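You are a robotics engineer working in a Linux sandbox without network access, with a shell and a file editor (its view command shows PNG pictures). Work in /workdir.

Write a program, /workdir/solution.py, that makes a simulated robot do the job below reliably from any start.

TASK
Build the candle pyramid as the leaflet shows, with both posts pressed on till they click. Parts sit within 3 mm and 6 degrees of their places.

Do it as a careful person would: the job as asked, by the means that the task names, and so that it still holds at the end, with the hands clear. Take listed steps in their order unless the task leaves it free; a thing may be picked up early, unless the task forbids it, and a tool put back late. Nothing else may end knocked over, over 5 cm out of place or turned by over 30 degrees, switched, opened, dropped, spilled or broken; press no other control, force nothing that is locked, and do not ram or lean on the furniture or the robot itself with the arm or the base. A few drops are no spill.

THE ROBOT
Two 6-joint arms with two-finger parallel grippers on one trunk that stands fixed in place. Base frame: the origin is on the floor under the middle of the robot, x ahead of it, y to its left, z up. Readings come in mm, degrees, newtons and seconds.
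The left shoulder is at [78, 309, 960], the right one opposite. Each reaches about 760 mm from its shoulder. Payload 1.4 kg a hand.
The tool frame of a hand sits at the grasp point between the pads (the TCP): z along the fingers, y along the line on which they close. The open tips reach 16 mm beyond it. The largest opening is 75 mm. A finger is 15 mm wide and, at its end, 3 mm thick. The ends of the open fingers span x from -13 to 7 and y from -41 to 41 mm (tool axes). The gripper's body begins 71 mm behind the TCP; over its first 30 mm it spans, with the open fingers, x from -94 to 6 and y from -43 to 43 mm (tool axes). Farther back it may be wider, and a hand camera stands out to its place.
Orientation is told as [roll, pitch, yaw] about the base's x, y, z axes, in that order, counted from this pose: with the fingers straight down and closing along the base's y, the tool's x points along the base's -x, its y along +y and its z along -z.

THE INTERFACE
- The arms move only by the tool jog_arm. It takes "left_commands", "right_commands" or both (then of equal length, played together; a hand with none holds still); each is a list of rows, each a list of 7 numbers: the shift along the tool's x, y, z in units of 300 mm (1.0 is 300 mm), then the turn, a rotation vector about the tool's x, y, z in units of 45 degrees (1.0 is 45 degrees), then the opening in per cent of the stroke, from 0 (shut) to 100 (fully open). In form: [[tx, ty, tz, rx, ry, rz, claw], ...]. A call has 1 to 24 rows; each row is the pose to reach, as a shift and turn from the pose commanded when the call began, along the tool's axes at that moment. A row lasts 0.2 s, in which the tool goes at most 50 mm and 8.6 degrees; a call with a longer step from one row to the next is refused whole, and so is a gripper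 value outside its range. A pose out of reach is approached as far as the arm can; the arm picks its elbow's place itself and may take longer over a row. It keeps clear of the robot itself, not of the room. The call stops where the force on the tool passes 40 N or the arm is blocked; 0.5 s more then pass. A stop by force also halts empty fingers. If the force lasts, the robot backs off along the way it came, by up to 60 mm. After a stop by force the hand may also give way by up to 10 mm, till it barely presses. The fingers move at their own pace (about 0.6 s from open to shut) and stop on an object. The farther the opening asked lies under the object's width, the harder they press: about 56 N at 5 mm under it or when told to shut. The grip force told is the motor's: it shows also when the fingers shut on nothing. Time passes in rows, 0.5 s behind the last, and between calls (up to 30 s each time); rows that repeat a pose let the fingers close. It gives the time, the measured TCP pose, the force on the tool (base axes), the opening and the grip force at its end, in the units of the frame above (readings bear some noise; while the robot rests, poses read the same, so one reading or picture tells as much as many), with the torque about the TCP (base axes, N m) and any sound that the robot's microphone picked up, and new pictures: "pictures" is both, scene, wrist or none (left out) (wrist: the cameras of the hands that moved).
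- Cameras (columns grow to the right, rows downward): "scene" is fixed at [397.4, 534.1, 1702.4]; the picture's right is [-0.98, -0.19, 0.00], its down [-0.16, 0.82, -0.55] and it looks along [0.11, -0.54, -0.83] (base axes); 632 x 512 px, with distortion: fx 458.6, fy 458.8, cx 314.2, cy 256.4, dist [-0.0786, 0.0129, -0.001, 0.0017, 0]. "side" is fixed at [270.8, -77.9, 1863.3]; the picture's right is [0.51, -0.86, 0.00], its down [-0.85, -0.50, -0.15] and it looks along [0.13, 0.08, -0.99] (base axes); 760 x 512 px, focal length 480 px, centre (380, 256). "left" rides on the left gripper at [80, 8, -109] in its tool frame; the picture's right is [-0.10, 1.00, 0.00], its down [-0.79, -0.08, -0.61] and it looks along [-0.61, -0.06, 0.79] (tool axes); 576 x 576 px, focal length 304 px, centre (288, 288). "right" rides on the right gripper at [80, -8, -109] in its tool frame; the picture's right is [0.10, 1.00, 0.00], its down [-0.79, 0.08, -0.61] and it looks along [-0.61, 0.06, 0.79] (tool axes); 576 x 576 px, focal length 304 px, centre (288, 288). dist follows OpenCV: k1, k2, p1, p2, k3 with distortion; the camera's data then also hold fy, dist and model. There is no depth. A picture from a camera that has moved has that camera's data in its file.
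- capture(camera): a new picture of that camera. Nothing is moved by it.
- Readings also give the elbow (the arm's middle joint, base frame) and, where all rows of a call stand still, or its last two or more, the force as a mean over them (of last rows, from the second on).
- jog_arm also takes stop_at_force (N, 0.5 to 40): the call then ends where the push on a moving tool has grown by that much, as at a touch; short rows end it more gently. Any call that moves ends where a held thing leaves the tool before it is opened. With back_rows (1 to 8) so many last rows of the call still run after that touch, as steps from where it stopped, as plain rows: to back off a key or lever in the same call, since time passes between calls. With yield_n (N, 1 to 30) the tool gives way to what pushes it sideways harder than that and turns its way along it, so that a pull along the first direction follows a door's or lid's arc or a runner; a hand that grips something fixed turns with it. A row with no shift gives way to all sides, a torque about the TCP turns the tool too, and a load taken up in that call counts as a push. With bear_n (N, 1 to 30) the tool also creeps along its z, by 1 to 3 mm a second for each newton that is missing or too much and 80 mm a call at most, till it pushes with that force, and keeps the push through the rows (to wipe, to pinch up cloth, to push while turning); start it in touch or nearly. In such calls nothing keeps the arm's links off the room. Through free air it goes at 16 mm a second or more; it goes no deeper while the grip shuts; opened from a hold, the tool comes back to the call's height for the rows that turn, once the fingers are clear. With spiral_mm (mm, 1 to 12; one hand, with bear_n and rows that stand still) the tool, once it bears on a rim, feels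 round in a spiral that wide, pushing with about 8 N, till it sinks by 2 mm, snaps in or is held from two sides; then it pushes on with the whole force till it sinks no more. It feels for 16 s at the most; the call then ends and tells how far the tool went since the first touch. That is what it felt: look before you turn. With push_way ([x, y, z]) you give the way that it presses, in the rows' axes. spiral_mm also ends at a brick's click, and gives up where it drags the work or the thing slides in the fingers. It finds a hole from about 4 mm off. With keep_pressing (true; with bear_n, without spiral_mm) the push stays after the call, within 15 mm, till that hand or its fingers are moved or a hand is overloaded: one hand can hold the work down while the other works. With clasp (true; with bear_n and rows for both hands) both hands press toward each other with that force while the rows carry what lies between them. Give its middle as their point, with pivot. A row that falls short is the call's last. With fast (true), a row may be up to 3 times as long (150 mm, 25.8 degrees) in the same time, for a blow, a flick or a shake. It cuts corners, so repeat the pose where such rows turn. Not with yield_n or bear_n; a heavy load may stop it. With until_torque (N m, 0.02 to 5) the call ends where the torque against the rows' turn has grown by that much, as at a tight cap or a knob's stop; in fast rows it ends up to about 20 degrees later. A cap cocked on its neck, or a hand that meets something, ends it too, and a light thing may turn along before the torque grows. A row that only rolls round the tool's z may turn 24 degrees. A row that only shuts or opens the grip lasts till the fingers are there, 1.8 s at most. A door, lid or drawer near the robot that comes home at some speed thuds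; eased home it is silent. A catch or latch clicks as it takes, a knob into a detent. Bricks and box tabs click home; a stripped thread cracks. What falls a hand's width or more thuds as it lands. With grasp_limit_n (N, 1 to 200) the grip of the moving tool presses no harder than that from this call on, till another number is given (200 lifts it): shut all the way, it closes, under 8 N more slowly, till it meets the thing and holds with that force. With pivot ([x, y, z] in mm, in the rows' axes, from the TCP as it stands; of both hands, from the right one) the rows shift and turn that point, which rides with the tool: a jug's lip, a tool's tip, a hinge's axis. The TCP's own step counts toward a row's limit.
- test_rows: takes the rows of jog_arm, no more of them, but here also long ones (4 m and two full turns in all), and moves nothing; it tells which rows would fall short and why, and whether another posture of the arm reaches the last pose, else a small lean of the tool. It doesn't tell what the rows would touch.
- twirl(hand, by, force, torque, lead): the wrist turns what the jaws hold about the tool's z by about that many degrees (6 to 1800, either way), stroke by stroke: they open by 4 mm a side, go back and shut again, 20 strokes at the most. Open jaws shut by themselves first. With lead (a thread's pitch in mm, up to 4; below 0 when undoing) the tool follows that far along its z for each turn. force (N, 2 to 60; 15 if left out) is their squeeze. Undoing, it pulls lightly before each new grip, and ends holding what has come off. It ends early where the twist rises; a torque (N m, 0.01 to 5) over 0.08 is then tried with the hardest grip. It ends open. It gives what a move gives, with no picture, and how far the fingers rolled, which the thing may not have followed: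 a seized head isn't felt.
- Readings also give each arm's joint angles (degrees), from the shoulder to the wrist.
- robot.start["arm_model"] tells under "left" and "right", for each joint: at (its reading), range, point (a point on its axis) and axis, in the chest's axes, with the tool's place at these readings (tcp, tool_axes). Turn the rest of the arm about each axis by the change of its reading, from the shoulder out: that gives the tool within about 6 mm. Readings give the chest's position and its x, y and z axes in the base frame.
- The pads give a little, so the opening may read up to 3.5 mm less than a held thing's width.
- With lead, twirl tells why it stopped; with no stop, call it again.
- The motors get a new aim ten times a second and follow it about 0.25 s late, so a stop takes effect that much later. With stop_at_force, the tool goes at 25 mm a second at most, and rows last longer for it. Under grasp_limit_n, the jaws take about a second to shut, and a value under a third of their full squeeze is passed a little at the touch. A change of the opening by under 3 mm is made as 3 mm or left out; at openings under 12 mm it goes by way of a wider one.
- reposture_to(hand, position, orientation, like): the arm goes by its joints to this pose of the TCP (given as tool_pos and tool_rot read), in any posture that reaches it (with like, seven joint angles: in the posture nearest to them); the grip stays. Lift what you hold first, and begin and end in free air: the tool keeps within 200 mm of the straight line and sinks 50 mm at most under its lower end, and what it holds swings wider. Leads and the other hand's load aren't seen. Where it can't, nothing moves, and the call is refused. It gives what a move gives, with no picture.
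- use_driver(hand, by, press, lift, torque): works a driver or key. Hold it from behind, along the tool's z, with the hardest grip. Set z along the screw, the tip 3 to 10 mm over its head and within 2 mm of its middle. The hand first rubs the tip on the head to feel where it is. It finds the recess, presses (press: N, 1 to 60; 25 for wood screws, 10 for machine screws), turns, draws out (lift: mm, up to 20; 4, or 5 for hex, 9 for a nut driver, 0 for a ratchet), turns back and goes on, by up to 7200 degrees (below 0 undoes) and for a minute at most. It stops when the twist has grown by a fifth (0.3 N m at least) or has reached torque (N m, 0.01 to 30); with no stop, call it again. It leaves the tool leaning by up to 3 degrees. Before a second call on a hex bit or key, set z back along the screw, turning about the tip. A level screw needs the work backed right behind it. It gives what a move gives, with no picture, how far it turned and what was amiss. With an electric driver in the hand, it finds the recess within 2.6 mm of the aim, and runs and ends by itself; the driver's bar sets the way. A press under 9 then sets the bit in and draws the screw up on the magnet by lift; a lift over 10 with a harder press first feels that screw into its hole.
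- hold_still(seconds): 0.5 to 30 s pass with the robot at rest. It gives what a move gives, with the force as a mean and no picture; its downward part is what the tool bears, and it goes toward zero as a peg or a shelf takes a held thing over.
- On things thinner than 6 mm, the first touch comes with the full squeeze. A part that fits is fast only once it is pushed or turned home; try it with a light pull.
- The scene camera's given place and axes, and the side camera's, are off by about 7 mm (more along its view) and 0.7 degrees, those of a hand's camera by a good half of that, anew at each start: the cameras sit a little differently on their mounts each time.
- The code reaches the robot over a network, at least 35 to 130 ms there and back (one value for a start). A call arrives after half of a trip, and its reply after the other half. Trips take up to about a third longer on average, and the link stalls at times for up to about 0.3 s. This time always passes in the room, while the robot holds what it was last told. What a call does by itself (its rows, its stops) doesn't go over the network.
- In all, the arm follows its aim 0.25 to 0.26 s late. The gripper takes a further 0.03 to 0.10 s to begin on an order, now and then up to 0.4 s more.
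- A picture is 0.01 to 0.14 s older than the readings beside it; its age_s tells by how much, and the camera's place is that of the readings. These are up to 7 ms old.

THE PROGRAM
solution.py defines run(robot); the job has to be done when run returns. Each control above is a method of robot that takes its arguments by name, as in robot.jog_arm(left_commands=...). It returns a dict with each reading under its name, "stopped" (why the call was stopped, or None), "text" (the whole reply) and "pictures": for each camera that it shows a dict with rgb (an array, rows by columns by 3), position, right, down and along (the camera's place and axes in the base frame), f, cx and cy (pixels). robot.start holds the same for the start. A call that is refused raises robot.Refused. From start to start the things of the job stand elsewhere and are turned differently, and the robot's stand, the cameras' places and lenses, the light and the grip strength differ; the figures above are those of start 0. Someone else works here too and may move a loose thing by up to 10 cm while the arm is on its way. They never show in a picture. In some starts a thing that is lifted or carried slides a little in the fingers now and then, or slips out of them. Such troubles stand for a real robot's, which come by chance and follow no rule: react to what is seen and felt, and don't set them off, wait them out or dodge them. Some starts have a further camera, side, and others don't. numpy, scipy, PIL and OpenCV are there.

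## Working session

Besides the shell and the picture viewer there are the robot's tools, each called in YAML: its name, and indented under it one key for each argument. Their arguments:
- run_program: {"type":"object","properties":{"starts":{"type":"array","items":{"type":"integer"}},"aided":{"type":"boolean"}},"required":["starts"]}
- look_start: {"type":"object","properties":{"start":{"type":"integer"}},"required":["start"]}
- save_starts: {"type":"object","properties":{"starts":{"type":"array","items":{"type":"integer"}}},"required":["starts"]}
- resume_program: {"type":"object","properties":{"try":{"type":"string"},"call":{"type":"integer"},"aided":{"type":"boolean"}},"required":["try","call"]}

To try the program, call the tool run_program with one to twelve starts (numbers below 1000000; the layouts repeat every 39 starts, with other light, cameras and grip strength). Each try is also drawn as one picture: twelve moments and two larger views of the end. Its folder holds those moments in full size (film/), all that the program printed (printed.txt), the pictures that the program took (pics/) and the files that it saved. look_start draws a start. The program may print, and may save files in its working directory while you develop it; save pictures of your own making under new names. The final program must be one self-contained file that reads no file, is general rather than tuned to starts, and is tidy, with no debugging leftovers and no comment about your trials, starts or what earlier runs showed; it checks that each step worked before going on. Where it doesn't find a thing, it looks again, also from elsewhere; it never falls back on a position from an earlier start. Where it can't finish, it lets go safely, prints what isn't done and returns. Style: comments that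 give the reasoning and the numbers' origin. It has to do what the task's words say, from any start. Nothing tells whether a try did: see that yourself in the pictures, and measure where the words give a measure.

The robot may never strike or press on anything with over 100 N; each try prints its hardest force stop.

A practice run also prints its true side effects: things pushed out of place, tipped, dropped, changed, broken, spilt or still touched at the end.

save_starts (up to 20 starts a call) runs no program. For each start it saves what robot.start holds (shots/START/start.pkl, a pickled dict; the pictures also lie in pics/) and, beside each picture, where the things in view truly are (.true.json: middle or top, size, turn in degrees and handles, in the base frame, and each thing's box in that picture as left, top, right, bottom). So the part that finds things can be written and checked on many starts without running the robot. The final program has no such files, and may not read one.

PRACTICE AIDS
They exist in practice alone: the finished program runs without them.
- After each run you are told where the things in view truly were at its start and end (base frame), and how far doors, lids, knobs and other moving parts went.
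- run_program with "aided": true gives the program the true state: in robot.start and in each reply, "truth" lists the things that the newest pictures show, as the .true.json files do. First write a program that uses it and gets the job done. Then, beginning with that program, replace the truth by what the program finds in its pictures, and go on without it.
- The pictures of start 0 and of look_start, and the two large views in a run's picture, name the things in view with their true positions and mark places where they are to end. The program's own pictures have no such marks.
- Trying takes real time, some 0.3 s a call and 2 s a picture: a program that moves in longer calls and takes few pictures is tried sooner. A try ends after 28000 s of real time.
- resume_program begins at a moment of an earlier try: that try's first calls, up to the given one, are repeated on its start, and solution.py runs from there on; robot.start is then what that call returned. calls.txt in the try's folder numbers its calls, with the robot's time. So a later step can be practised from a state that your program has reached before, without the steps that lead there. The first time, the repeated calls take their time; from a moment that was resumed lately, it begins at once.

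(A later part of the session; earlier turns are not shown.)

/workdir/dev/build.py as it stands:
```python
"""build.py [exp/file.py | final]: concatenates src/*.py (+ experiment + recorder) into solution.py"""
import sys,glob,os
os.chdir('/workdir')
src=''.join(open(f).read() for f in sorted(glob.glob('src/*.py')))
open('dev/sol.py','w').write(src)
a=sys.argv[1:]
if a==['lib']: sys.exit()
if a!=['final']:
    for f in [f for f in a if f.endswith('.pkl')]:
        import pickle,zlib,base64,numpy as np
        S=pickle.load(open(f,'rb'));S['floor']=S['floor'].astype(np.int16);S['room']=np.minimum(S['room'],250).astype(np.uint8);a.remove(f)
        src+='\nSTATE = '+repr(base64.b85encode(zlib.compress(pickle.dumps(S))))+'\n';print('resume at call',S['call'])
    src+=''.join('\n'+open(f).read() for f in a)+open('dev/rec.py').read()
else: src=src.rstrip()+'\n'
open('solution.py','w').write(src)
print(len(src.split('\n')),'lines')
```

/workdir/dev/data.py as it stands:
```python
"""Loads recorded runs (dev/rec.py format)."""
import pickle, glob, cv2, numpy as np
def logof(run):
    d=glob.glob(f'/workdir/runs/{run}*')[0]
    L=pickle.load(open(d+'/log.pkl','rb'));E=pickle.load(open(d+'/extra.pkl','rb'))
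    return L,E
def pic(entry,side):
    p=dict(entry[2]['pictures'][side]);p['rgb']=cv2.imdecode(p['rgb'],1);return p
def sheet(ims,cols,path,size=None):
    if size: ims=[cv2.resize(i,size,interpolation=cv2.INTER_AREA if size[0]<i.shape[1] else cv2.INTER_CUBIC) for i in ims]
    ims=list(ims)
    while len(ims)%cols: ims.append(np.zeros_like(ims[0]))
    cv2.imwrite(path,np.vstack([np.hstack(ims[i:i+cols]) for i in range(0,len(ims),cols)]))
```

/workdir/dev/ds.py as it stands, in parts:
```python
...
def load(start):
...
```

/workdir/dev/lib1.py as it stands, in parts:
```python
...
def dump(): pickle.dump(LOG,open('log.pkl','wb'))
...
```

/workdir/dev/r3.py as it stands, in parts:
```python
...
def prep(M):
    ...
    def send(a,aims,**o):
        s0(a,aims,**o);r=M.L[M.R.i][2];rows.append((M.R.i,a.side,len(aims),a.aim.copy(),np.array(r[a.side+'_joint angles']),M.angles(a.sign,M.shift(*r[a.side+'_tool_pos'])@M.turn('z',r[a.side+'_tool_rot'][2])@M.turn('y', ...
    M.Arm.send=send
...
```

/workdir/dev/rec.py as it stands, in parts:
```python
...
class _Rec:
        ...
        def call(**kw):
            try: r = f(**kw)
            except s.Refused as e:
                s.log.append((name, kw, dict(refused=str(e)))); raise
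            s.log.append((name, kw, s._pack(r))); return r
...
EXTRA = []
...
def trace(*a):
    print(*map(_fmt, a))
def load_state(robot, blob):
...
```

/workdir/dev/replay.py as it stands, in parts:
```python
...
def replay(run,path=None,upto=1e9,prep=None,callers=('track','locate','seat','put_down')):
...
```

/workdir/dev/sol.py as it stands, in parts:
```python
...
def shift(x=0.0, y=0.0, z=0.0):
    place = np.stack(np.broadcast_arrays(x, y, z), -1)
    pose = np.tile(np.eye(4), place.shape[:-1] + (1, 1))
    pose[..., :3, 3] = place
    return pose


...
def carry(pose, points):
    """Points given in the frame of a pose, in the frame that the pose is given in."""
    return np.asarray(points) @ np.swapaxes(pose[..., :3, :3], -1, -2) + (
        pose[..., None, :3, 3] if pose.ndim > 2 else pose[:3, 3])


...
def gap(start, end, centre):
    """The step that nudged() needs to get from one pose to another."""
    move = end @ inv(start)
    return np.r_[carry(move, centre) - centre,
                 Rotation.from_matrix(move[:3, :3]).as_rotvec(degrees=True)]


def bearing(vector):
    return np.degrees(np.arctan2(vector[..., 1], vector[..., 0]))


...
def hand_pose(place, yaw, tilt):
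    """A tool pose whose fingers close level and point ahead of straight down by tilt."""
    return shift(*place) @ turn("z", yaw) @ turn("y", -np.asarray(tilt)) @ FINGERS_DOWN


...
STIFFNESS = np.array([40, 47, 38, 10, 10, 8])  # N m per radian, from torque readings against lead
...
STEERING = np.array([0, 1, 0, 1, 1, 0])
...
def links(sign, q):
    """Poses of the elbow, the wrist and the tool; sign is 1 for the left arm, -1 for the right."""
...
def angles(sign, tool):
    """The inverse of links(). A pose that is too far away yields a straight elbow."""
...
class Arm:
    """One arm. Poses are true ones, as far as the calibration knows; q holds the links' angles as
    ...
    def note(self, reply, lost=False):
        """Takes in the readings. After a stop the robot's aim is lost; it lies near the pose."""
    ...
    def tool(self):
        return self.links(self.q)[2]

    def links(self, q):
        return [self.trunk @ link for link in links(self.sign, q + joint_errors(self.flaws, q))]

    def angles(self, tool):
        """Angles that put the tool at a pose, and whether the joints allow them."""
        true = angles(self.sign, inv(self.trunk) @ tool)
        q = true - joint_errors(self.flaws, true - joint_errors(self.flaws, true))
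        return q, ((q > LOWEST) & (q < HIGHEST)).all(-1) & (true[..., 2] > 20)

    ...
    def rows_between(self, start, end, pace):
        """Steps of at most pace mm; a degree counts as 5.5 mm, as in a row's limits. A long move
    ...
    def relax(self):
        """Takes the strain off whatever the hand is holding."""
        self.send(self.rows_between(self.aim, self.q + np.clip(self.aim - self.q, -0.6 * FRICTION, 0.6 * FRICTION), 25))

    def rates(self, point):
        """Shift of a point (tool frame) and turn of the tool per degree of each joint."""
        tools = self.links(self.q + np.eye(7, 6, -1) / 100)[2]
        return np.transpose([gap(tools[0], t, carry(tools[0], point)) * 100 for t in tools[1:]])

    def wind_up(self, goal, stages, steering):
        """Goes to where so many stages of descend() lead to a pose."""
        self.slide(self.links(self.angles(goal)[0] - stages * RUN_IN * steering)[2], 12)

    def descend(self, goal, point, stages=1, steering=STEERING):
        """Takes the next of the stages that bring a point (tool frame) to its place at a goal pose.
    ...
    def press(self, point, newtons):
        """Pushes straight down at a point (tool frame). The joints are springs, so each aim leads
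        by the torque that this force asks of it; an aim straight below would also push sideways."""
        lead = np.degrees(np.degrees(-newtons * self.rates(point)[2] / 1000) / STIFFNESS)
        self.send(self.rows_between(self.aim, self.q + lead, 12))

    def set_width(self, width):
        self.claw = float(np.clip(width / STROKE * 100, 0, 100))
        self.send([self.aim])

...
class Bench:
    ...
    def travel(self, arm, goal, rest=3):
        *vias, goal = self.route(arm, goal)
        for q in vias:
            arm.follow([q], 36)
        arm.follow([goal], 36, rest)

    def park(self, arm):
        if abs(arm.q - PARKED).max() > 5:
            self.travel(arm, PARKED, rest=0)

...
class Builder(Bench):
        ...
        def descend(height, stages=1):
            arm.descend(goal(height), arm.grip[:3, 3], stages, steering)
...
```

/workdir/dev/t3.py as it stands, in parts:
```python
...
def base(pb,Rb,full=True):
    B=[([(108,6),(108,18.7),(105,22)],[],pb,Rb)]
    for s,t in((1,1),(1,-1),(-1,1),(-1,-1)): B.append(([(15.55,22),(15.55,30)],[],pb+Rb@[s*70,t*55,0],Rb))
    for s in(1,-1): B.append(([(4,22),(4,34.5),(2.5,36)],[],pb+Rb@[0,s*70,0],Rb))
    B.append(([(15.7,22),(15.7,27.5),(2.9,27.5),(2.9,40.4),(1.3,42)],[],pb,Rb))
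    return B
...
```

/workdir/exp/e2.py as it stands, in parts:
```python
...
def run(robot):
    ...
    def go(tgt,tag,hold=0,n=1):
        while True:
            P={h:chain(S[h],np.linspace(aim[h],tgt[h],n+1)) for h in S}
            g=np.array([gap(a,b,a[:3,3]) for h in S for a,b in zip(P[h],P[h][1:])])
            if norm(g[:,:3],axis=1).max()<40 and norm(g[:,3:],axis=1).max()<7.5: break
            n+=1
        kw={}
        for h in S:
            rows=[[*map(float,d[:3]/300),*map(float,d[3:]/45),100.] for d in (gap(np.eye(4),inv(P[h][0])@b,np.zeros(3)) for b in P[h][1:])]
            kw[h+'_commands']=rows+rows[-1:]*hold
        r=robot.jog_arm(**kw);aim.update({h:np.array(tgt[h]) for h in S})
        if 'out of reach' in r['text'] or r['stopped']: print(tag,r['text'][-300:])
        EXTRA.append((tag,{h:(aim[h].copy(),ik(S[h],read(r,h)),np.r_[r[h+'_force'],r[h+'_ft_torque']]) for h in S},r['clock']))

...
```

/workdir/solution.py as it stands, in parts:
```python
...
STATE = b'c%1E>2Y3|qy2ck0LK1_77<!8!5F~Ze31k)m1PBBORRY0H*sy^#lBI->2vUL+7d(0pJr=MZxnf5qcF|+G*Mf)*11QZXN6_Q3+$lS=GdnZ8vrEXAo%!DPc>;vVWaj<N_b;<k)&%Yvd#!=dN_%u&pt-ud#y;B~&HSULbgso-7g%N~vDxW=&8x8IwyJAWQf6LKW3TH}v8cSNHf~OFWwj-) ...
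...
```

View /workdir/v/x.png

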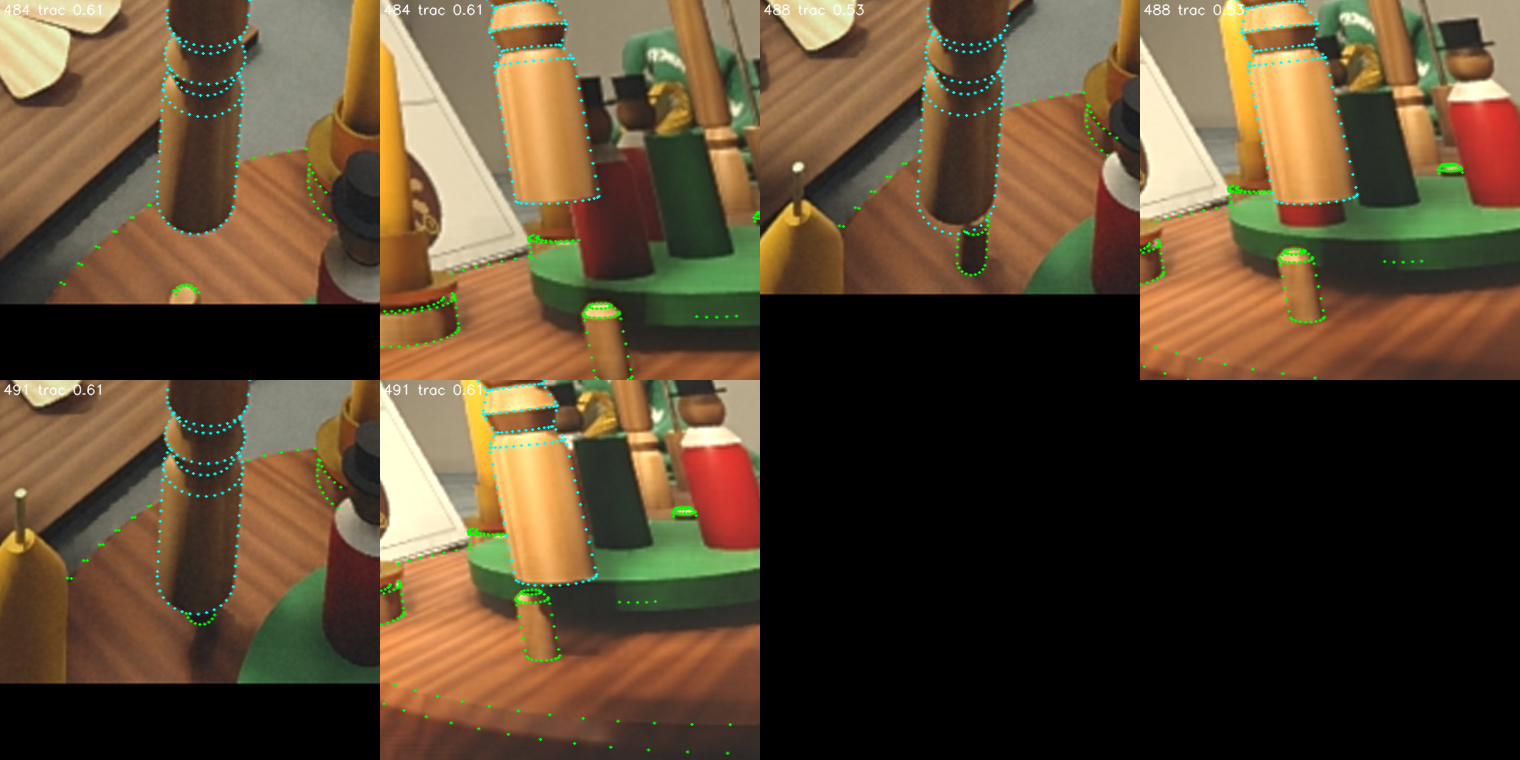

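```bash
cd /workdir/dev && cat > r6.py <<'EOF'
from replay import *
def prep(M):
    s0=M.Arm.send
    def send(a,aims,**o):
        s0(a,aims,**o)
        if M.R.i>=493:
            r=M.L[M.R.i][2];ja=np.delete(r[a.side+'_joint angles'],2);J=a.rates(np.zeros(3));J=np.r_[np.degrees(J[:3])/1000,J[3:]]
            tau=-J.T@np.r_[r[a.side+'_force'],r[a.side+'_ft_torque']];print(M.R.i,'lead',(a.aim-ja).round(1),'tau',tau.round(2),'K',(tau/np.radians(a.aim-ja)).round())
    M.Arm.send=send;M.trace=lambda *a:None
M=replay('021',prep=prep)
import re,collections
print(collections.Counter(re.sub(r'[-\d.]+','',l.split(':')[0]) for n,k,r in M.L for l in r.get('text','').split('\n')))
print(M.L[-1][2]['text'][-700:])
EOF
python r6.py 2>&1 | grep -v -e File -e '\^'
```

```text
493 lead [-0.   2.  -0.  -0.8  0.5 -0. ] tau [ 0.2   0.51 -1.69 -1.99  0.02  0.03] K [-2.330e+02  1.500e+01  6.787e+03  1.500e+02  2.000e+00 -4.100e+01]
494 lead [-0.   3.  -0.  -0.6  0.4 -0.1] tau [-0.16  1.7   0.32 -0.45  0.06  0.02] K [  187.    32. -1433.    46.     9.   -10.]
495 lead [-0.   3.1  0.   1.5  0.7 -0.3] tau [ 0.25  0.85 -1.81 -2.04 -0.08  0.03] K [-1178.    16. -2390.   -81.    -7.    -5.]
496 lead [-0.   3.5  2.7  3.9 -0.1 -0.1] tau [-0.42  6.24  4.85  2.04  0.11 -0.05] K [478. 102. 104.  30. -71.  40.]
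497 lead [ 0.   7.5  4.   9.  -0.1 -0.1] tau [ 0.18 10.74  6.89  2.17 -0.06  0.03] K [259.  82.  98.  14.  27. -17.]
    arm.press(arm.grip[:3, 3], newtons)
    self.send(self.rows_between(self.aim, self.q + lead, 12))
    s0(a,aims,**o)
    raise Hitch(f"the {self.side} arm stopped: {trouble}")
m.Hitch: the right arm stopped: stopped in row 10 (right hand): the arm was blocked; the commanded pose is now the measured one

Counter({'clock': 346, 'left_tool_pos': 346, 'left_tool_rot': 346, 'left_force': 346, 'left_ft_torque': 346, 'left_width': 346, 'left_grasp_force': 346, 'left_joint angles': 346, 'left_elbow': 346, 'right_tool_pos': 346, 'right_tool_rot': 346, 'right_force': 346, 'right_ft_torque': 346, 'right_width': 346, 'right_grasp_force': 346, 'right_joint angles': 346, 'right_elbow': 346, 'chest position': 346, 'chest axes': 346, "right joints allow a turn about the tool's z of": 186, "left joints allow a turn about the tool's z of": 160, 'taken': 153, 'left_mean force': 77, 'right_mean force': 77, 'heard': 1, 'stops so far': 1, 'stopped in row  (right hand)': 1})
th: 39.8
left_grasp_force: 0.0
left_joint angles: [6.6, 33.9, 0.0, 120.4, -42.9, 51.3, -11.9]
left_elbow: [225.9, 280.9, 1178.8]
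right_tool_pos: [571.0, 51.4, 900.1]
right_tool_rot: [2.8, -48.5, 27.1]
right_force: [-5.5, -4.0, 4.4]
right_ft_torque: [-0.08, -0.08, -0.01]
right_width: 18.6
right_grasp_force: 55.9
right_joint angles: [35.0, 49.4, 0.0, 63.5, 18.7, 93.1, 5.2]
right_elbow: [239.9, -174.0, 1131.9]
right joints allow a turn about the tool's z of: [110.0, -120.0]
chest position: [0.0, -0.2, 960.0]
chest axes: [[1.0, 0.0, 0.0002], [0.0, 1.0, 0.0001], [-0.0002, -0.0001, 1.0]]
stops so far: 1
stopped in row 10 (right hand): the arm was blocked; the commanded pose is now the measured one
```

```bash
cd /workdir/dev && python - <<'EOF'
import pickle,numpy as np
L=pickle.load(open('../runs/021_start0/log.pkl','rb'))
for i,(n,k,r) in enumerate(L):
    if 'heard' in r.get('text',''): print(i,[l for l in r['text'].split('\n') if 'heard' in l],r.get('heard'))
print(np.array(L[-1][1]['right_commands']).round(3)[[0,-2,-1]],len(L[-1][1]['right_commands']))
# regression of joint torque against lead over the whole run
from replay import *
D=[]
def prep(M):
    s0=M.Arm.send
    def send(a,aims,**o):
        s0(a,aims,**o);r=M.L[M.R.i][2];ja=np.delete(r[a.side+'_joint angles'],2);J=a.rates(np.zeros(3));J=np.r_[np.degrees(J[:3])/1000,J[3:]]
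        D.append((a.aim-ja,-J.T@np.r_[r[a.side+'_force'],r[a.side+'_ft_torque']]))
    M.Arm.send=send;M.trace=lambda *a:None
import io,contextlib
with contextlib.redirect_stdout(io.StringIO()): M=replay('021',prep=prep)
l,t=np.array(D).transpose(1,0,2)
for j in range(6):
    p=np.polyfit(np.radians(l[:,j]),t[:,j],1);print(j,p.round(2),np.std(t[:,j]-np.polyval(p,np.radians(l[:,j]))).round(2),l[:,j].std().round(2))
EOF
```

```text
495 ['heard: snap'] snap
[[ 0.005 -0.     0.003  0.     0.006 -0.     0.   ]
 [ 0.219 -0.012  0.083  0.015  0.221 -0.013  0.   ]
 [ 0.224 -0.012  0.084  0.015  0.227 -0.013  0.   ]] 10
0 [25.94 -0.11] 0.4 0.22
1 [29.38 -0.18] 1.31 1.52
2 [ 9.326e+01 -2.000e-02] 1.23 0.82
3 [ 1.54 -0.46] 1.37 1.22
4 [2.21 0.05] 0.17 0.74
5 [ 9.32 -0.03] 0.1 0.34
```

```bash
cd /workdir && cat > exp/e8.py <<'EOF'
def run(robot):
    a=Arm(robot,'right');p0=a.tool;q0=a.q
    def rep(tag,r):
        a.note(r,lost=True);trace(tag,'t',r['clock'],'d',gap(p0,a.tool,p0[:3,3]),'dq',a.q-q0,'F',a.force,r['right_ft_torque'],[l for l in r['text'].split('\n')[20:] if not l.startswith(('chest','stops so'))])
    for n,rows,keep in ((10,10,False),(20,20,False),(30,24,False),(30,24,True),(30,24,True)):
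        down=a.tool[:3,:3].T@[0,0,-1.]
        rep(f'bear {n} {keep}',robot.jog_arm(right_commands=[[0]*7]*rows,bear_n=n,push_way=down.tolist(),keep_pressing=keep))
        rep('  hold',robot.hold_still(seconds=1))
    rep('still',robot.jog_arm(right_commands=[[0]*7]*3))
    up=a.tool[:3,:3].T@[0,0,1.]
    rep('pull',robot.jog_arm(right_commands=[[*(up*k*8/300),0,0,0,0] for k in range(1,5)]))
    rep('back',robot.jog_arm(right_commands=[[*(-up*k*8/300),0,0,0,0] for k in range(1,5)]))
    a.claw=0.;STIFFNESS[:]=80,80,80,10,10,10;pt=np.array([0,0,4.])
    for n in (5,10,13,16,19,22,25,28):
        try: a.press(pt,n)
        except Hitch as h: trace(h);break
        finally: trace('press',n,'lead',a.aim-a.q,'dq',a.q-q0,'F',a.force,gap(a.tool,a.links(a.aim)[2],a.tool[:3,3]))
EOF
python dev/build.py exp/e8.py
```

```text
1495 lines
```

resume_program:
  try: "021_start0"
  call: 561
  aided: true

```text
start 0: the program ran to its end; ended at 841 s after 0 calls; force stops 0; side effects: py post0 is still touched; picture: runs/022_start0/film.png
truly, at the start (base frame, mm): pyramid base middle [576.0, -29.0, 761.0], turned -90.0 degrees; brass candle cup middle [415.0, 330.0, 762.0], turned 87.0 degrees; pyramid candle middle [495.0, 315.0, 786.0], turned -90.0 degrees; brass candle cup middle [425.0, 255.0, 762.0], turned -90.0 degrees; pyramid candle middle [495.0, 255.0, 786.0], turned -90.0 degrees; brass candle cup middle [411.0, 6.0, 753.0], turned 128.0 degrees; pyramid candle middle [495.0, 195.0, 786.0], turned -90.0 degrees; brass candle cup middle [433.0, 91.0, 756.0], turned 3.0 degrees; pyramid candle middle [495.0, 135.0, 786.0], turned -90.0 degrees; turntable middle [452.0, -247.0, 769.0], turned -90.0 degrees; carol singer middle [558.0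, -393.0, 775.0], turned 170.0 degrees; carol singer middle [392.0, -391.0, 775.0], turned -7.0 degrees; carol singer middle [448.0, -474.0, 749.0], turned 0.0 degrees; cross bar middle [565.0, -249.0, 758.0], turned -98.0 degrees; spindle middle [650.0, -386.0, 839.0], turned -90.0 degrees; fan wheel middle [620.0, 225.0, 768.0], turned -90.0 degrees
truly, at the end (base frame, mm): pyramid base middle [575.0, -27.0, 761.0], turned -91.0 degrees; brass candle cup middle [506.0, 30.0, 775.0], turned 45.0 degrees; pyramid candle middle [503.0, -80.0, 811.0], turned -144.0 degrees; brass candle cup middle [503.0, -80.0, 775.0], turned -118.0 degrees; pyramid candle middle [646.0, 26.0, 811.0], turned -112.0 degrees; brass candle cup middle [643.0, -84.0, 775.0], turned 97.0 degrees; pyramid candle middle [506.0, 29.0, 811.0], turned -108.0 degrees; brass candle cup middle [646.0, 26.0, 775.0], turned 58.0 degrees; pyramid candle middle [643.0, -84.0, 811.0], turned -121.0 degrees; turntable middle [575.0, -27.0, 788.0], turned -83.0 degrees; carol singer middle [588.0, 3.0, 801.0], turned -139.0 degrees; carol singer middle [595.0, -53.0, 801.0], turned 38.0 degrees; carol singer middle [542.0, -31.0, 801.0], turned 81.0 degrees; cross bar middle [565.0, -249.0, 758.0], turned -98.0 degrees; spindle middle [650.0, -386.0, 839.0], turned -90.0 degrees; fan wheel middle [619.0, 225.0, 768.0], turned -90.0 degrees
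Traceback (most recent call last):
  File "solution.py", line 1464, in run
    try: _run(r)
         ~~~~^^^
  File "solution.py", line 1423, in run
    a=Arm(robot,'right');p0=a.tool;q0=a.q
  File "solution.py", line 160, in __init__
    @ camera_pose(robot.start["pictures"][side]))
                  ~~~~~~~~~~~~~~~~~~~~~~~^^^^^^
KeyError: 'right'

calls 1 pics 0 real 0 cpu 0
```

```bash
cd /workdir && sed -i "s/a=Arm(robot,'right');p0/b=load_state(robot,STATE);a=b.arms[1];a.note(robot.start,lost=True);p0/" exp/e8.py && python dev/build.py exp/e8.py runs/021_start0/post.pkl
```

```text
resume at call 527
1497 lines
```

resume_program:
  try: "021_start0"
  call: 561
  aided: true

```text
start 0: the program ran to its end; ended at 883 s after 15 calls; force stops 0; side effects: py cup1 is still touched; py table is still touched; py singer2 is still touched; py post0 is still touched; picture: runs/023_start0/film.png
truly, at the start (base frame, mm): pyramid base middle [576.0, -29.0, 761.0], turned -90.0 degrees; brass candle cup middle [415.0, 330.0, 762.0], turned 87.0 degrees; pyramid candle middle [495.0, 315.0, 786.0], turned -90.0 degrees; brass candle cup middle [425.0, 255.0, 762.0], turned -90.0 degrees; pyramid candle middle [495.0, 255.0, 786.0], turned -90.0 degrees; brass candle cup middle [411.0, 6.0, 753.0], turned 128.0 degrees; pyramid candle middle [495.0, 195.0, 786.0], turned -90.0 degrees; brass candle cup middle [433.0, 91.0, 756.0], turned 3.0 degrees; pyramid candle middle [495.0, 135.0, 786.0], turned -90.0 degrees; turntable middle [452.0, -247.0, 769.0], turned -90.0 degrees; carol singer middle [558.0, -393.0, 775.0], turned 170.0 degrees; carol singer middle [392.0, -391.0, 775.0], turned -7.0 degrees; carol singer middle [448.0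, -474.0, 749.0], turned 0.0 degrees; cross bar middle [565.0, -249.0, 758.0], turned -98.0 degrees; spindle middle [650.0, -386.0, 839.0], turned -90.0 degrees; fan wheel middle [620.0, 225.0, 768.0], turned -90.0 degrees
truly, at the end (base frame, mm): pyramid base middle [607.0, 55.0, 765.0], turned -127.0 degrees; brass candle cup middle [584.0, 142.0, 776.0], turned 9.0 degrees; pyramid candle middle [565.0, 18.0, 780.0], turned -122.0 degrees; brass candle cup middle [543.0, 47.0, 785.0], turned -129.0 degrees; pyramid candle middle [697.0, 59.0, 812.0], turned -149.0 degrees; brass candle cup middle [630.0, -31.0, 782.0], turned 62.0 degrees; pyramid candle middle [585.0, 143.0, 812.0], turned -145.0 degrees; brass candle cup middle [696.0, 57.0, 776.0], turned 22.0 degrees; pyramid candle middle [631.0, -29.0, 818.0], turned -156.0 degrees; turntable middle [606.0, 57.0, 793.0], turned -125.0 degrees; carol singer middle [635.0, 72.0, 807.0], turned -180.0 degrees; carol singer middle [602.0, 25.0, 808.0], turned -4.0 degrees; carol singer middle [578.0, 77.0, 803.0], turned 65.0 degrees; cross bar middle [565.0, -249.0, 758.0], turned -98.0 degrees; spindle middle [650.0, -386.0, 839.0], turned -90.0 degrees; fan wheel middle [630.0, 285.0, 768.0], turned -86.0 degrees
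bear 10 False t 843.60 d [0.9 0.9 0.2 0.2 -0.2 0.1] dq [0.0 0.1 -0.0 -0.4 -0.1 -0.0] F [-2.4 -1.6 8.0] (-0.33 0.38 -0.01) ()
  hold t 845.20 d [1.0 1.0 0.2 0.2 -0.2 0.1] dq [0.0 0.1 -0.1 -0.3 -0.1 -0.0] F [-0.4 0.1 11.6] (-0.31 0.36 0.00) ()
bear 20 False t 849.70 d [17.4 26.5 -2.5 4.7 -7.2 1.2] dq [1.2 1.7 2.8 -13.1 0.2 -0.2] F [-5.6 -1.9 15.8] (-0.68 0.20 -0.31) ()
  hold t 851.30 d [19.5 28.5 -2.2 5.1 -7.9 1.4] dq [1.2 1.9 2.8 -14.2 0.0 -0.3] F [-7.1 -1.9 16.4] (-0.64 0.16 -0.19) ()
bear 30 False t 857.20 d [50.7 57.2 -0.0 14.5 -21.5 2.5] dq [1.5 6.3 7.4 -39.8 -0.4 -0.8] F [-7.7 -2.7 19.6] (-0.13 -0.03 0.00) (stopped in row 24 (right hand): the arm was blocked; the commanded pose is now the measured one)
  hold t 858.70 d [50.5 58.7 1.6 14.7 -21.6 2.7] dq [1.6 6.3 7.2 -39.8 -0.5 -0.8] F [-7.4 -5.3 1.0] (0.22 -0.32 0.01) ()
bear 30 True t 864.10 d [70.2 70.8 -5.0 18.8 -30.2 2.9] dq [1.7 12.6 5.3 -53.8 0.1 -2.2] F [-11.6 -9.0 8.7] (-0.49 0.15 0.05) (right joints allow a turn about the tool's z of: [110.0, -120.0])
  hold t 865.60 d [75.3 74.2 -5.8 20.2 -32.4 2.7] dq [1.7 14.7 4.0 -57.1 0.3 -2.2] F [-12.1 -9.8 11.5] (-0.38 0.06 0.15) ()
bear 30 True t 871.50 d [84.3 78.5 -1.7 26.0 -42.6 2.1] dq [1.9 21.0 2.4 -73.6 1.3 -3.0] F [-12.9 -10.3 17.5] (-0.63 0.71 -0.08) (stopped in row 24 (right hand): the arm was blocked (hand on something outside); the commanded pose is now the measured one)
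  hold t 873.00 d [85.1 78.1 -0.6 26.1 -42.9 2.1] dq [1.8 21.1 2.3 -73.8 1.2 -3.1] F [-7.2 -5.7 3.1] (-0.31 0.28 0.01) ()
still t 874.20 d [85.1 78.1 -0.6 25.9 -42.8 2.0] dq [1.8 21.0 2.3 -73.6 1.3 -3.1] F [-6.8 -5.4 2.8] (-0.25 0.12 0.00) ()
pull t 875.60 d [85.3 77.8 1.7 25.0 -41.6 2.1] dq [1.8 19.9 2.4 -71.1 1.3 -3.2] F [6.5 4.8 -4.6] (0.12 -0.39 0.00) ()
back t 876.90 d [84.9 77.8 -0.9 24.9 -41.5 2.1] dq [1.8 20.1 2.4 -71.1 1.3 -3.2] F [-8.8 -6.7 4.0] (-0.30 0.15 0.04) ()
press 5 lead [-0.0 2.2 1.7 7.4 0.1 -0.1] dq [1.8 20.4 2.4 -71.4 1.1 -3.1] F [-9.7 -7.7 8.8] [-12.8 -11.2 -70.4 -6.8 9.0 -0.3]
the right arm stopped: stopped in row 10 (right hand): the arm was blocked (hand on something outside); the commanded pose is now the measured one
press 10 lead [0.0 0.0 0.0 0.0 0.0 0.0] dq [1.8 20.6 2.1 -71.8 1.2 -3.4] F [-2.5 -1.9 2.4] [0.0 0.0 0.0 -0.0 -0.0 -0.0]
calls 16 pics 0 real 225 cpu 0
```

```bash
cd /workdir
cat > exp/e8.py <<'EOF'
def run(robot):
    b=load_state(robot,STATE);a=b.arms[1];b.park(b.arms[0]);STIFFNESS[:]=80,80,80,10,10,10
    a.set_width(0);pt=np.array([6,0,15.])
    spot=carry(b.base.pose,(0,0,22))+(-5,40,0)
    tool=hand_pose(spot,bearing(spot-(60,-300,0)),50)@shift(*-pt)
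    b.travel(a,a.angles(shift(z=40)@tool)[0]);a.wind_up(tool,2,STEERING)
    for s in (2,1): a.descend(shift(z=-3)@tool,pt,s)
    def rep(tag):
        r=robot.log[-1][2];trace(tag,'lead',a.aim-a.q,'dq',a.q-q0,'d',carry(a.tool,pt)-p0,'F',a.force,gap(a.tool,a.links(a.aim)[2],a.tool[:3,3]))
        EXTRA.append((a.aim-np.delete(r['right_joint angles'],2),a.force,a.rates(np.zeros(3))))
    q0,p0=a.q,carry(a.tool,pt);trace(q0)
    a.press(pt,4);rep('touch')
    for n in (10,16,22,28,33):
        lead=np.degrees(np.degrees(-n*a.rates(pt)[2]/1000)/STIFFNESS);low=a.aim;up=a.rows_between(low,a.q+lead,42)
        try: a.send(up+up[-1:]*4+up[-2::-1]+[low]*2)
        except Hitch as h: trace(h);a.press(pt,4)
        rep(f'pulse {n} {len(up)}')
    for n in (8,12,15,18,21,24,27,30):
        try: a.press(pt,n);rep(f'press {n}')
        except Hitch as h: trace(n,h);break
    a.relax()
EOF
python dev/build.py exp/e8.py runs/017_start0/s0.pkl
```

```text
resume at call 63
1501 lines
```

resume_program:
  try: "017_start0"
  call: 63
  aided: true

```text
start 0: the program ran to its end; ended at 159 s after 19 calls; force stops 0; side effects: py base is still touched; picture: runs/024_start0/film.png
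truly, at the start (base frame, mm): pyramid base middle [576.0, -29.0, 761.0], turned -90.0 degrees; brass candle cup middle [415.0, 330.0, 762.0], turned 87.0 degrees; pyramid candle middle [495.0, 315.0, 786.0], turned -90.0 degrees; brass candle cup middle [425.0, 255.0, 762.0], turned -90.0 degrees; pyramid candle middle [495.0, 255.0, 786.0], turned -90.0 degrees; brass candle cup middle [411.0, 6.0, 753.0], turned 128.0 degrees; pyramid candle middle [495.0, 195.0, 786.0], turned -90.0 degrees; brass candle cup middle [433.0, 91.0, 756.0], turned 3.0 degrees; pyramid candle middle [495.0, 135.0, 786.0], turned -90.0 degrees; turntable middle [452.0, -247.0, 769.0], turned -90.0 degrees; carol singer middle [558.0, -393.0, 775.0], turned 170.0 degrees; carol singer middle [392.0, -391.0, 775.0], turned -7.0 degrees; carol singer middle [448.0, -474.0, 749.0], turned 0.0 degrees; cross bar middle [565.0, -249.0, 758.0], turned -98.0 degrees; spindle middle [650.0, -386.0, 839.0], turned -90.0 degrees; fan wheel middle [620.0, 225.0, 768.0], turned -90.0 degrees
truly, at the end (base frame, mm): pyramid base middle [576.0, -29.0, 761.0], turned -90.0 degrees; brass candle cup middle [415.0, 330.0, 762.0], turned 87.0 degrees; pyramid candle middle [495.0, 315.0, 786.0], turned -90.0 degrees; brass candle cup middle [425.0, 255.0, 762.0], turned -90.0 degrees; pyramid candle middle [495.0, 255.0, 786.0], turned -90.0 degrees; brass candle cup middle [411.0, 6.0, 753.0], turned 128.0 degrees; pyramid candle middle [495.0, 195.0, 786.0], turned -90.0 degrees; brass candle cup middle [433.0, 91.0, 756.0], turned 3.0 degrees; pyramid candle middle [495.0, 135.0, 786.0], turned -90.0 degrees; turntable middle [452.0, -247.0, 769.0], turned -90.0 degrees; carol singer middle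 [558.0, -393.0, 775.0], turned 170.0 degrees; carol singer middle [392.0, -391.0, 775.0], turned -7.0 degrees; carol singer middle [448.0, -474.0, 749.0], turned 0.0 degrees; cross bar middle [565.0, -249.0, 758.0], turned -98.0 degrees; spindle middle [650.0, -386.0, 839.0], turned -90.0 degrees; fan wheel middle [620.0, 225.0, 768.0], turned -90.0 degrees
[32.2 52.2 89.2 -14.9 90.5 1.9]
touch lead [-0.0 1.6 1.0 3.8 -0.1 -0.1] dq [0.0 0.0 -0.0 -0.1 0.0 0.1] d [0.1 0.5 -0.1] F [-0.1 -0.8 3.2] [-20.9 -13.4 -30.9 -3.3 5.4 -0.0]
pulse 10 2 lead [-0.2 1.6 1.0 3.8 -0.2 -0.1] dq [0.2 0.1 -0.0 -0.1 0.1 0.1] d [-0.6 1.4 -0.3] F [-1.9 -1.8 5.1] [-20.2 -14.3 -30.7 -3.3 5.5 -0.1]
pulse 16 3 lead [0.0 1.6 0.6 4.7 -0.0 -0.0] dq [0.0 0.0 0.4 -1.0 0.0 0.0] d [0.8 0.5 -0.1] F [-1.6 -0.5 2.6] [-21.5 -13.3 -30.8 -3.6 5.9 -0.0]
pulse 22 7 lead [-0.2 1.8 0.4 4.2 -0.1 -0.0] dq [0.2 -0.2 0.6 -0.5 0.1 0.0] d [-2.3 1.1 -0.5] F [-4.6 -2.4 4.1] [-18.5 -13.9 -30.5 -3.3 5.5 -0.2]
the right arm stopped: stopped in row 14 (right hand): the arm was blocked (hand on something outside); the commanded pose is now the measured one
pulse 28 9 lead [0.0 1.0 1.9 3.9 0.2 -0.1] dq [0.2 -0.5 0.7 0.6 -0.2 0.1] d [-5.7 -0.0 -1.6] F [-3.9 -3.1 8.1] [-24.3 -16.0 -30.5 -3.7 5.7 -0.2]
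the right arm stopped: stopped in row 10 (right hand): the arm was blocked (hand on something outside); the commanded pose is now the measured one
pulse 33 10 lead [-0.1 0.1 3.3 4.6 0.0 -0.1] dq [0.3 -0.1 0.4 0.3 -0.2 0.1] d [-4.9 2.0 -2.3] F [-4.6 -3.1 7.9] [-30.3 -20.5 -30.4 -4.2 6.6 -0.1]
press 8 lead [-0.0 1.5 4.3 7.9 0.0 -0.1] dq [0.4 1.6 -1.9 -0.3 -0.3 0.2] d [3.5 7.9 -3.5] F [-3.9 -3.0 10.9] [-51.4 -32.8 -56.9 -7.2 11.6 -0.1]
12 the right arm stopped: stopped in row 4 (right hand): the arm was blocked (hand on something outside); the commanded pose is now the measured one
calls 20 pics 0 real 34 cpu 0
```

```bash
cd /workdir/dev && cat > r7.py <<'EOF'
from replay import *
import io,contextlib,sys
D=[]
def prep(M):
    d0=M.Arm.descend;w0=M.Arm.wind_up
    def descend(a,goal,point,stages=1,steering=M.STEERING):
        q0,l0=a.q,a.aim-a.q;e0=M.gap(a.tool,goal,M.carry(a.tool,point));d0(a,goal,point,stages,steering)
        w=np.array([1,1,1,0,0,0]);qq=a.q;a.q=q0;r=w[:,None]*a.rates(point)*steering;a.q=qq
        step=np.linalg.solve(r.T@r+.06*np.eye(6),r.T@(w*e0))/stages
        D.append(('d',M.R.i,a.load is not None,stages,l0,step,a.q-q0,a.aim-a.q))
    def wind(a,goal,stages,steering):
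        q0=a.q;w0(a,goal,stages,steering);D.append(('w',M.R.i,a.load is not None,stages,0*q0,a.angles(goal)[0]-stages*M.RUN_IN*steering-q0,a.q-q0,a.aim-a.q))
    M.Arm.descend=descend;M.Arm.wind_up=wind;M.trace=lambda *a:None
with contextlib.redirect_stdout(io.StringIO()): M=replay(sys.argv[1],prep=prep)
pickle.dump(D,open('r7.pkl','wb'))
f=lambda v:' '.join('%4.1f'%x for x in v)
for d in [d for d in D if d[2]][int(sys.argv[2]):int(sys.argv[3])]: print(d[0],d[1],d[3],'| step',f(d[5][:5]),'| err',f((d[6]-d[5])[:5]),'| lead',f(d[7][:5]))
EOF
python r7.py 021 0 52
```

```text
w 16 3.2 | step  0.1 -1.4  1.9  0.2 -1.9 | err -0.1  1.2  0.1  0.1  0.4 | lead  0.5 -2.0  0.8  0.8 -1.1
d 17 3 | step  0.0  0.8  0.0 -0.9  0.4 | err -0.2 -0.2 -0.0  0.6 -0.2 | lead  0.2  1.3  0.0 -1.7  1.1
d 20 2 | step  0.0  0.9  0.0 -1.2  0.6 | err  0.0 -0.3  0.5 -0.5  0.1 | lead -0.0  1.4 -0.5 -1.4  1.1
d 23 1 | step  0.0  0.9  0.0 -0.8  0.5 | err -0.0 -0.1  0.4 -0.2  0.3 | lead  0.0  1.3 -0.4 -1.5  0.8
d 24 1 | step  0.0  1.4  0.0 -1.3 -0.4 | err  0.0 -0.2 -0.2  0.3  0.1 | lead -0.0  1.5  0.2 -1.8 -0.9
w 47 3.2 | step  0.1 -2.0  2.0 -2.8 -2.4 | err -0.1  1.2  0.9  0.4  0.5 | lead -0.3 -2.1  0.0 -1.2 -1.1
d 48 3 | step  0.0  0.6  0.0 -1.2  0.3 | err -0.0 -0.6  0.2 -0.5 -0.1 | lead  0.0  1.7 -0.2 -0.8  0.9
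d 51 2 | step  0.0  0.8  0.0 -1.2  0.3 | err  0.1  0.2  0.1  0.9  0.2 | lead -0.1  1.2 -0.1 -1.6  0.7
d 54 1 | step  0.0  0.3  0.0 -1.8  0.1 | err -0.1 -0.1 -0.1  0.2  0.1 | lead  0.1  1.1  0.1 -1.9  0.5
d 55 1 | step  0.0  1.6  0.0 -1.2 -0.4 | err  0.0 -0.9 -0.1 -0.7  0.1 | lead -0.0  2.0  0.1 -1.1 -1.0
d 56 1 | step  0.0  0.9  0.0  0.8 -0.1 | err  0.1 -0.9  0.3 -1.1  0.0 | lead -0.1  2.9 -0.3  2.2 -1.0
w 59 3.2 | step  0.0 -3.0 -1.1  4.4 -1.8 | err  0.1 -0.2  0.2 -0.8  0.4 | lead -0.1 -1.3 -1.7  1.9 -1.1
d 60 3 | step  0.0  1.2  0.0 -0.5  0.6 | err -0.2 -0.3 -0.2  0.1 -0.3 | lead  0.2  1.4  0.2 -1.2  1.1
d 63 2 | step  0.0  1.4  0.0 -0.7  0.6 | err  0.0 -0.3  0.3 -0.2  0.1 | lead -0.0  1.7 -0.3 -0.9  1.0
d 66 1 | step  0.0  1.5  0.0 -0.9  0.5 | err  0.1 -0.0 -0.1  0.2  0.1 | lead -0.1  1.6  0.1 -1.2  0.8
d 67 1 | step  0.0  1.5  0.0 -1.2  0.0 | err  0.1 -0.4  0.2 -0.1  0.1 | lead -0.1  2.0 -0.2 -1.1  0.8
w 92 3.2 | step -0.3 -3.8  4.6 -0.5 -1.8 | err  0.3  0.9  0.2 -0.6  0.3 | lead -0.7 -1.8  0.8 -0.7 -1.0
d 93 3 | step  0.0  0.8  0.0 -0.7  0.8 | err -0.1 -0.1  0.2  0.2 -0.1 | lead  0.1  1.2 -0.2 -0.9  0.9
d 96 2 | step  0.0  0.9  0.0 -0.9  0.9 | err -0.1 -0.2  0.6 -0.2 -0.1 | lead  0.1  1.2 -0.6 -1.0  1.0
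d 99 1 | step  0.0  0.8  0.0 -1.2  1.0 | err -0.0 -0.3  0.3 -0.1  0.1 | lead  0.0  1.3 -0.3 -1.1  1.0
d 100 1 | step  0.0  1.6  0.0 -1.1 -0.2 | err -0.0 -0.3  0.1  0.2  0.2 | lead  0.0  1.6 -0.1 -1.3 -1.0
w 124 3.2 | step -0.3 -3.1  4.7 -3.7 -2.4 | err  0.2  1.3  0.4  0.7  0.4 | lead -0.7 -2.2  0.5 -1.6 -1.0
d 125 3 | step  0.0  0.7  0.0 -1.2  0.7 | err -0.2 -0.5  0.3 -0.6 -0.3 | lead  0.2  1.6 -0.3 -1.0  1.1
d 128 2 | step  0.0  0.8  0.0 -0.9  0.9 | err  0.0 -0.2  0.5  0.0  0.0 | lead -0.0  1.5 -0.5 -1.3  1.0
d 131 1 | step  0.0  0.8  0.0 -1.3  0.8 | err -0.0 -0.3  0.4 -0.2  0.0 | lead  0.0  1.6 -0.4 -1.3  1.0
d 132 1 | step  0.0  1.6  0.0 -1.2 -0.2 | err  0.1 -0.9  0.0  0.5  0.1 | lead -0.1  2.5 -0.0 -1.9 -0.9
d 133 1 | step  0.0  0.9  0.0 -0.6  0.1 | err -0.0 -0.8 -0.0  0.5 -0.1 | lead  0.0  3.4  0.0 -2.4 -0.8
w 136 3.2 | step -0.1 -3.6  0.0  1.7 -2.6 | err  0.2  0.2  1.1 -0.1  0.1 | lead  0.0 -1.9 -2.1  1.1 -0.8
d 137 3 | step  0.0  0.9  0.0 -1.1  0.8 | err -0.0 -0.5 -0.3  0.3 -0.1 | lead  0.0  1.6  0.3 -1.4  1.0
d 140 2 | step  0.0  1.3  0.0 -1.2  1.0 | err  0.0 -0.2  0.5 -0.3  0.2 | lead -0.0  1.5 -0.5 -1.3  0.8
d 143 1 | step  0.0  1.1  0.0 -1.2  0.8 | err -0.0 -0.4  0.4 -0.4 -0.3 | lead  0.0  1.6 -0.4 -1.2  1.1
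d 144 1 | step  0.0  1.6  0.0 -1.1  0.2 | err  0.0 -0.8 -0.1 -0.5  0.2 | lead -0.0  2.4  0.1 -0.6  1.0
d 145 1 | step  0.0  0.9  0.0  0.6 -0.1 | err  0.1 -0.7 -0.3 -0.5  0.0 | lead -0.1  3.1  0.3  1.6 -0.9
w 148 3.2 | step -0.8 -3.7  0.3  3.0 -3.4 | err  0.2  0.3  0.3 -0.2  0.5 | lead -0.6 -2.0  0.6  1.2 -1.2
d 149 3 | step  0.0  1.0  0.0 -0.8  0.6 | err -0.2 -0.5  0.2  0.3 -0.3 | lead  0.2  1.6 -0.2 -1.4  1.2
d 152 2 | step  0.0  1.2  0.0 -1.0  0.7 | err  0.1 -0.2  0.6 -1.1  0.6 | lead -0.1  1.5 -0.6 -0.6  0.7
d 155 1 | step  0.0  1.1  0.0 -0.4  0.2 | err -0.0 -0.7  0.4 -0.4 -0.0 | lead  0.0  1.9 -0.4 -0.5  0.7
d 156 1 | step  0.0  2.0  0.0 -1.1 -0.0 | err  0.2 -0.3  0.2 -0.0  0.3 | lead -0.2  2.3 -0.2 -1.1  0.5
w 180 3.2 | step -0.0 -3.2  2.5 -2.0 -1.9 | err  0.0  1.9 -0.4  0.8  0.4 | lead  0.3 -2.7  1.4 -1.8 -1.1
d 181 3 | step  0.0  0.6  0.0 -1.0  0.6 | err -0.1  0.4  0.6 -0.5 -0.1 | lead  0.1  0.7 -0.6 -1.3  1.0
d 184 2 | step  0.0  0.3  0.0 -0.9  0.6 | err -0.0 -0.1 -0.2  0.6 -0.2 | lead  0.0  0.8  0.2 -1.7  1.1
d 187 1 | step  0.0  0.4  0.0 -1.4  0.7 | err  0.1 -0.4 -0.1 -0.6  0.2 | lead -0.1  1.2  0.1 -1.0  0.9
d 188 2 | step  0.0  1.4  0.0 -0.4  0.1 | err  0.0 -0.8  0.4 -0.3  0.2 | lead -0.0  2.1 -0.4 -0.8  0.6
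d 189 1 | step  0.0  2.0  0.0 -0.6 -0.1 | err  0.0 -1.7 -0.4  0.6  0.1 | lead -0.0  3.8  0.4 -1.3 -0.9
d 190 1 | step  0.0  1.9  0.0 -0.3  0.1 | err -0.1 -1.5 -0.5  0.3 -0.2 | lead  0.1  5.3  0.5 -1.6 -0.7
w 193 3.2 | step  0.0 -4.2  1.5  2.3 -2.2 | err  0.1  0.0  1.6 -0.3  0.3 | lead  0.1 -1.3 -0.6  1.9 -1.0
d 194 3 | step  0.0  0.9  0.0 -1.1  0.6 | err  0.0 -0.8  0.5 -0.6 -0.0 | lead -0.0  1.9 -0.5 -0.5  0.9
d 197 2 | step  0.0  1.2  0.0 -1.2  0.5 | err  0.1  0.4  0.0 -0.2 -0.0 | lead -0.1  1.4 -0.0 -0.9  0.9
d 200 1 | step  0.0  0.6  0.0 -1.2  0.5 | err  0.1 -0.3  0.0 -0.0  0.2 | lead -0.1  1.5 -0.0 -0.9  0.6
d 201 2 | step  0.0  1.3  0.0 -0.8  0.0 | err -0.1 -0.5 -0.1  0.1 -0.1 | lead  0.1  2.0  0.1 -1.0  0.7
d 202 1 | step  0.0  1.9  0.0 -0.9 -0.2 | err  0.0 -1.7  0.0  0.9 -0.0 | lead -0.0  3.7 -0.0 -1.9 -0.8
d 203 1 | step  0.0  1.7  0.0 -0.9  0.1 | err -0.1 -1.5 -0.2  1.0 -0.1 | lead  0.1  5.2  0.2 -2.9  0.9
```

```bash
cd /workdir/dev && cat > f4.py <<'EOF'
import pickle,glob,numpy as np
from sol import *
for d in sorted(glob.glob('../runs/016_*'))[:7]+['../runs/021_start0']:
    L=pickle.load(open(d+'/log.pkl','rb'));o=[]
    for side,sg in (('left',1),('right',-1)):
        aim=np.delete(L[0][2].get(side+'_joint angles'),2);last=aim;D=[]
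        if '021' in d:
            S=pickle.load(open('../runs/017_start0/s0.pkl','rb'));aim=S['arms'][sg<0]['aim']
        for n,k,r in L[1:]:
            if n!='jog_arm' or side+'_commands' not in k or 'refused' in r: continue
            rows=np.array(k[side+'_commands']);T0=links(sg,aim)[2];A=[]
            for row in rows[[max(len(rows)-6,0),-1]]:
                T=shift(*row[:3]*300);T[:3,:3]=Rotation.from_rotvec(row[3:6]*45,degrees=True).as_matrix();A.append(angles(sg,T0@T))
            q=np.delete(r[side+'_joint angles'],2);aim=A[1]
            if r['stopped'] or 'out of reach' in r['text']: aim=q
            else: D.append((q-last,aim-q))
            last=q
        m,l=np.array(D).transpose(1,0,2)
        o.append(' '.join('%4.1f/%4.1f'%(np.median(l[m[:,j]>1,j]),np.median(l[m[:,j]<-1,j])) for j in range(6)))
    print(d[-7:],' | '.join(o))
EOF
python f4.py 2>&1 | tail -9
```

```text
start40  0.2/-0.5  0.8/-1.0  0.7/-1.2  0.6/-0.9  0.7/-0.7  0.4/-1.0 |  0.2/-0.4  1.1/-0.7  0.5/-1.4  1.0/-0.6  0.6/-0.8  0.4/-0.6
start41  0.2/-0.4  1.0/-0.8  0.6/-1.3  0.7/-0.4  0.7/-0.7  0.4/-0.8 |  0.3/-0.3  0.9/-0.9  0.8/-1.2  0.8/-0.8  0.9/-0.8  0.6/-0.6
start49  0.2/-0.3  0.9/-1.0  0.8/-1.0  0.6/-1.0  0.5/-0.6  0.4/-0.9 |  0.2/-0.6  1.2/-1.1  0.6/-1.6  0.7/-0.6  0.7/-0.8  0.4/-0.8
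start52  0.5/-0.6  1.2/-0.8  0.7/-1.4  0.7/-0.8  0.6/-0.7  0.7/-0.9 |  0.4/-0.4  1.0/-0.7  0.8/-0.9  0.6/-0.8  0.3/-0.6  0.7/-0.8
start55  0.3/-0.2  0.9/-0.8  0.8/-0.9  0.6/-0.8  0.7/-0.7  0.7/-1.0 |  0.3/-0.5  0.9/-0.9  0.9/-1.1  0.6/-0.9  0.9/-0.9  0.5/-0.8
start57  0.1/-0.6  0.9/-1.0  0.6/-1.0  1.0/-0.7  0.8/-0.7  0.7/-1.8 |  0.3/-0.3  1.0/-0.9  0.5/-1.1  0.9/-0.8  0.6/-0.7  0.7/-0.6
start61  0.1/-0.4  0.9/-0.8  0.9/-1.3  0.9/-0.7  0.9/-0.6  0.3/-0.6 |  0.3/-0.5  1.3/-0.8  0.9/-2.0  1.0/-0.6  1.2/-0.6  0.6/-1.5
_start0  0.4/-0.4  1.4/-1.3  0.7/-1.4  1.0/-1.1  0.7/-1.1  0.7/-0.5 |  0.4/-0.3  1.2/-1.5  0.7/-1.2  1.2/-0.9  0.9/-0.9  0.8/-0.5
```

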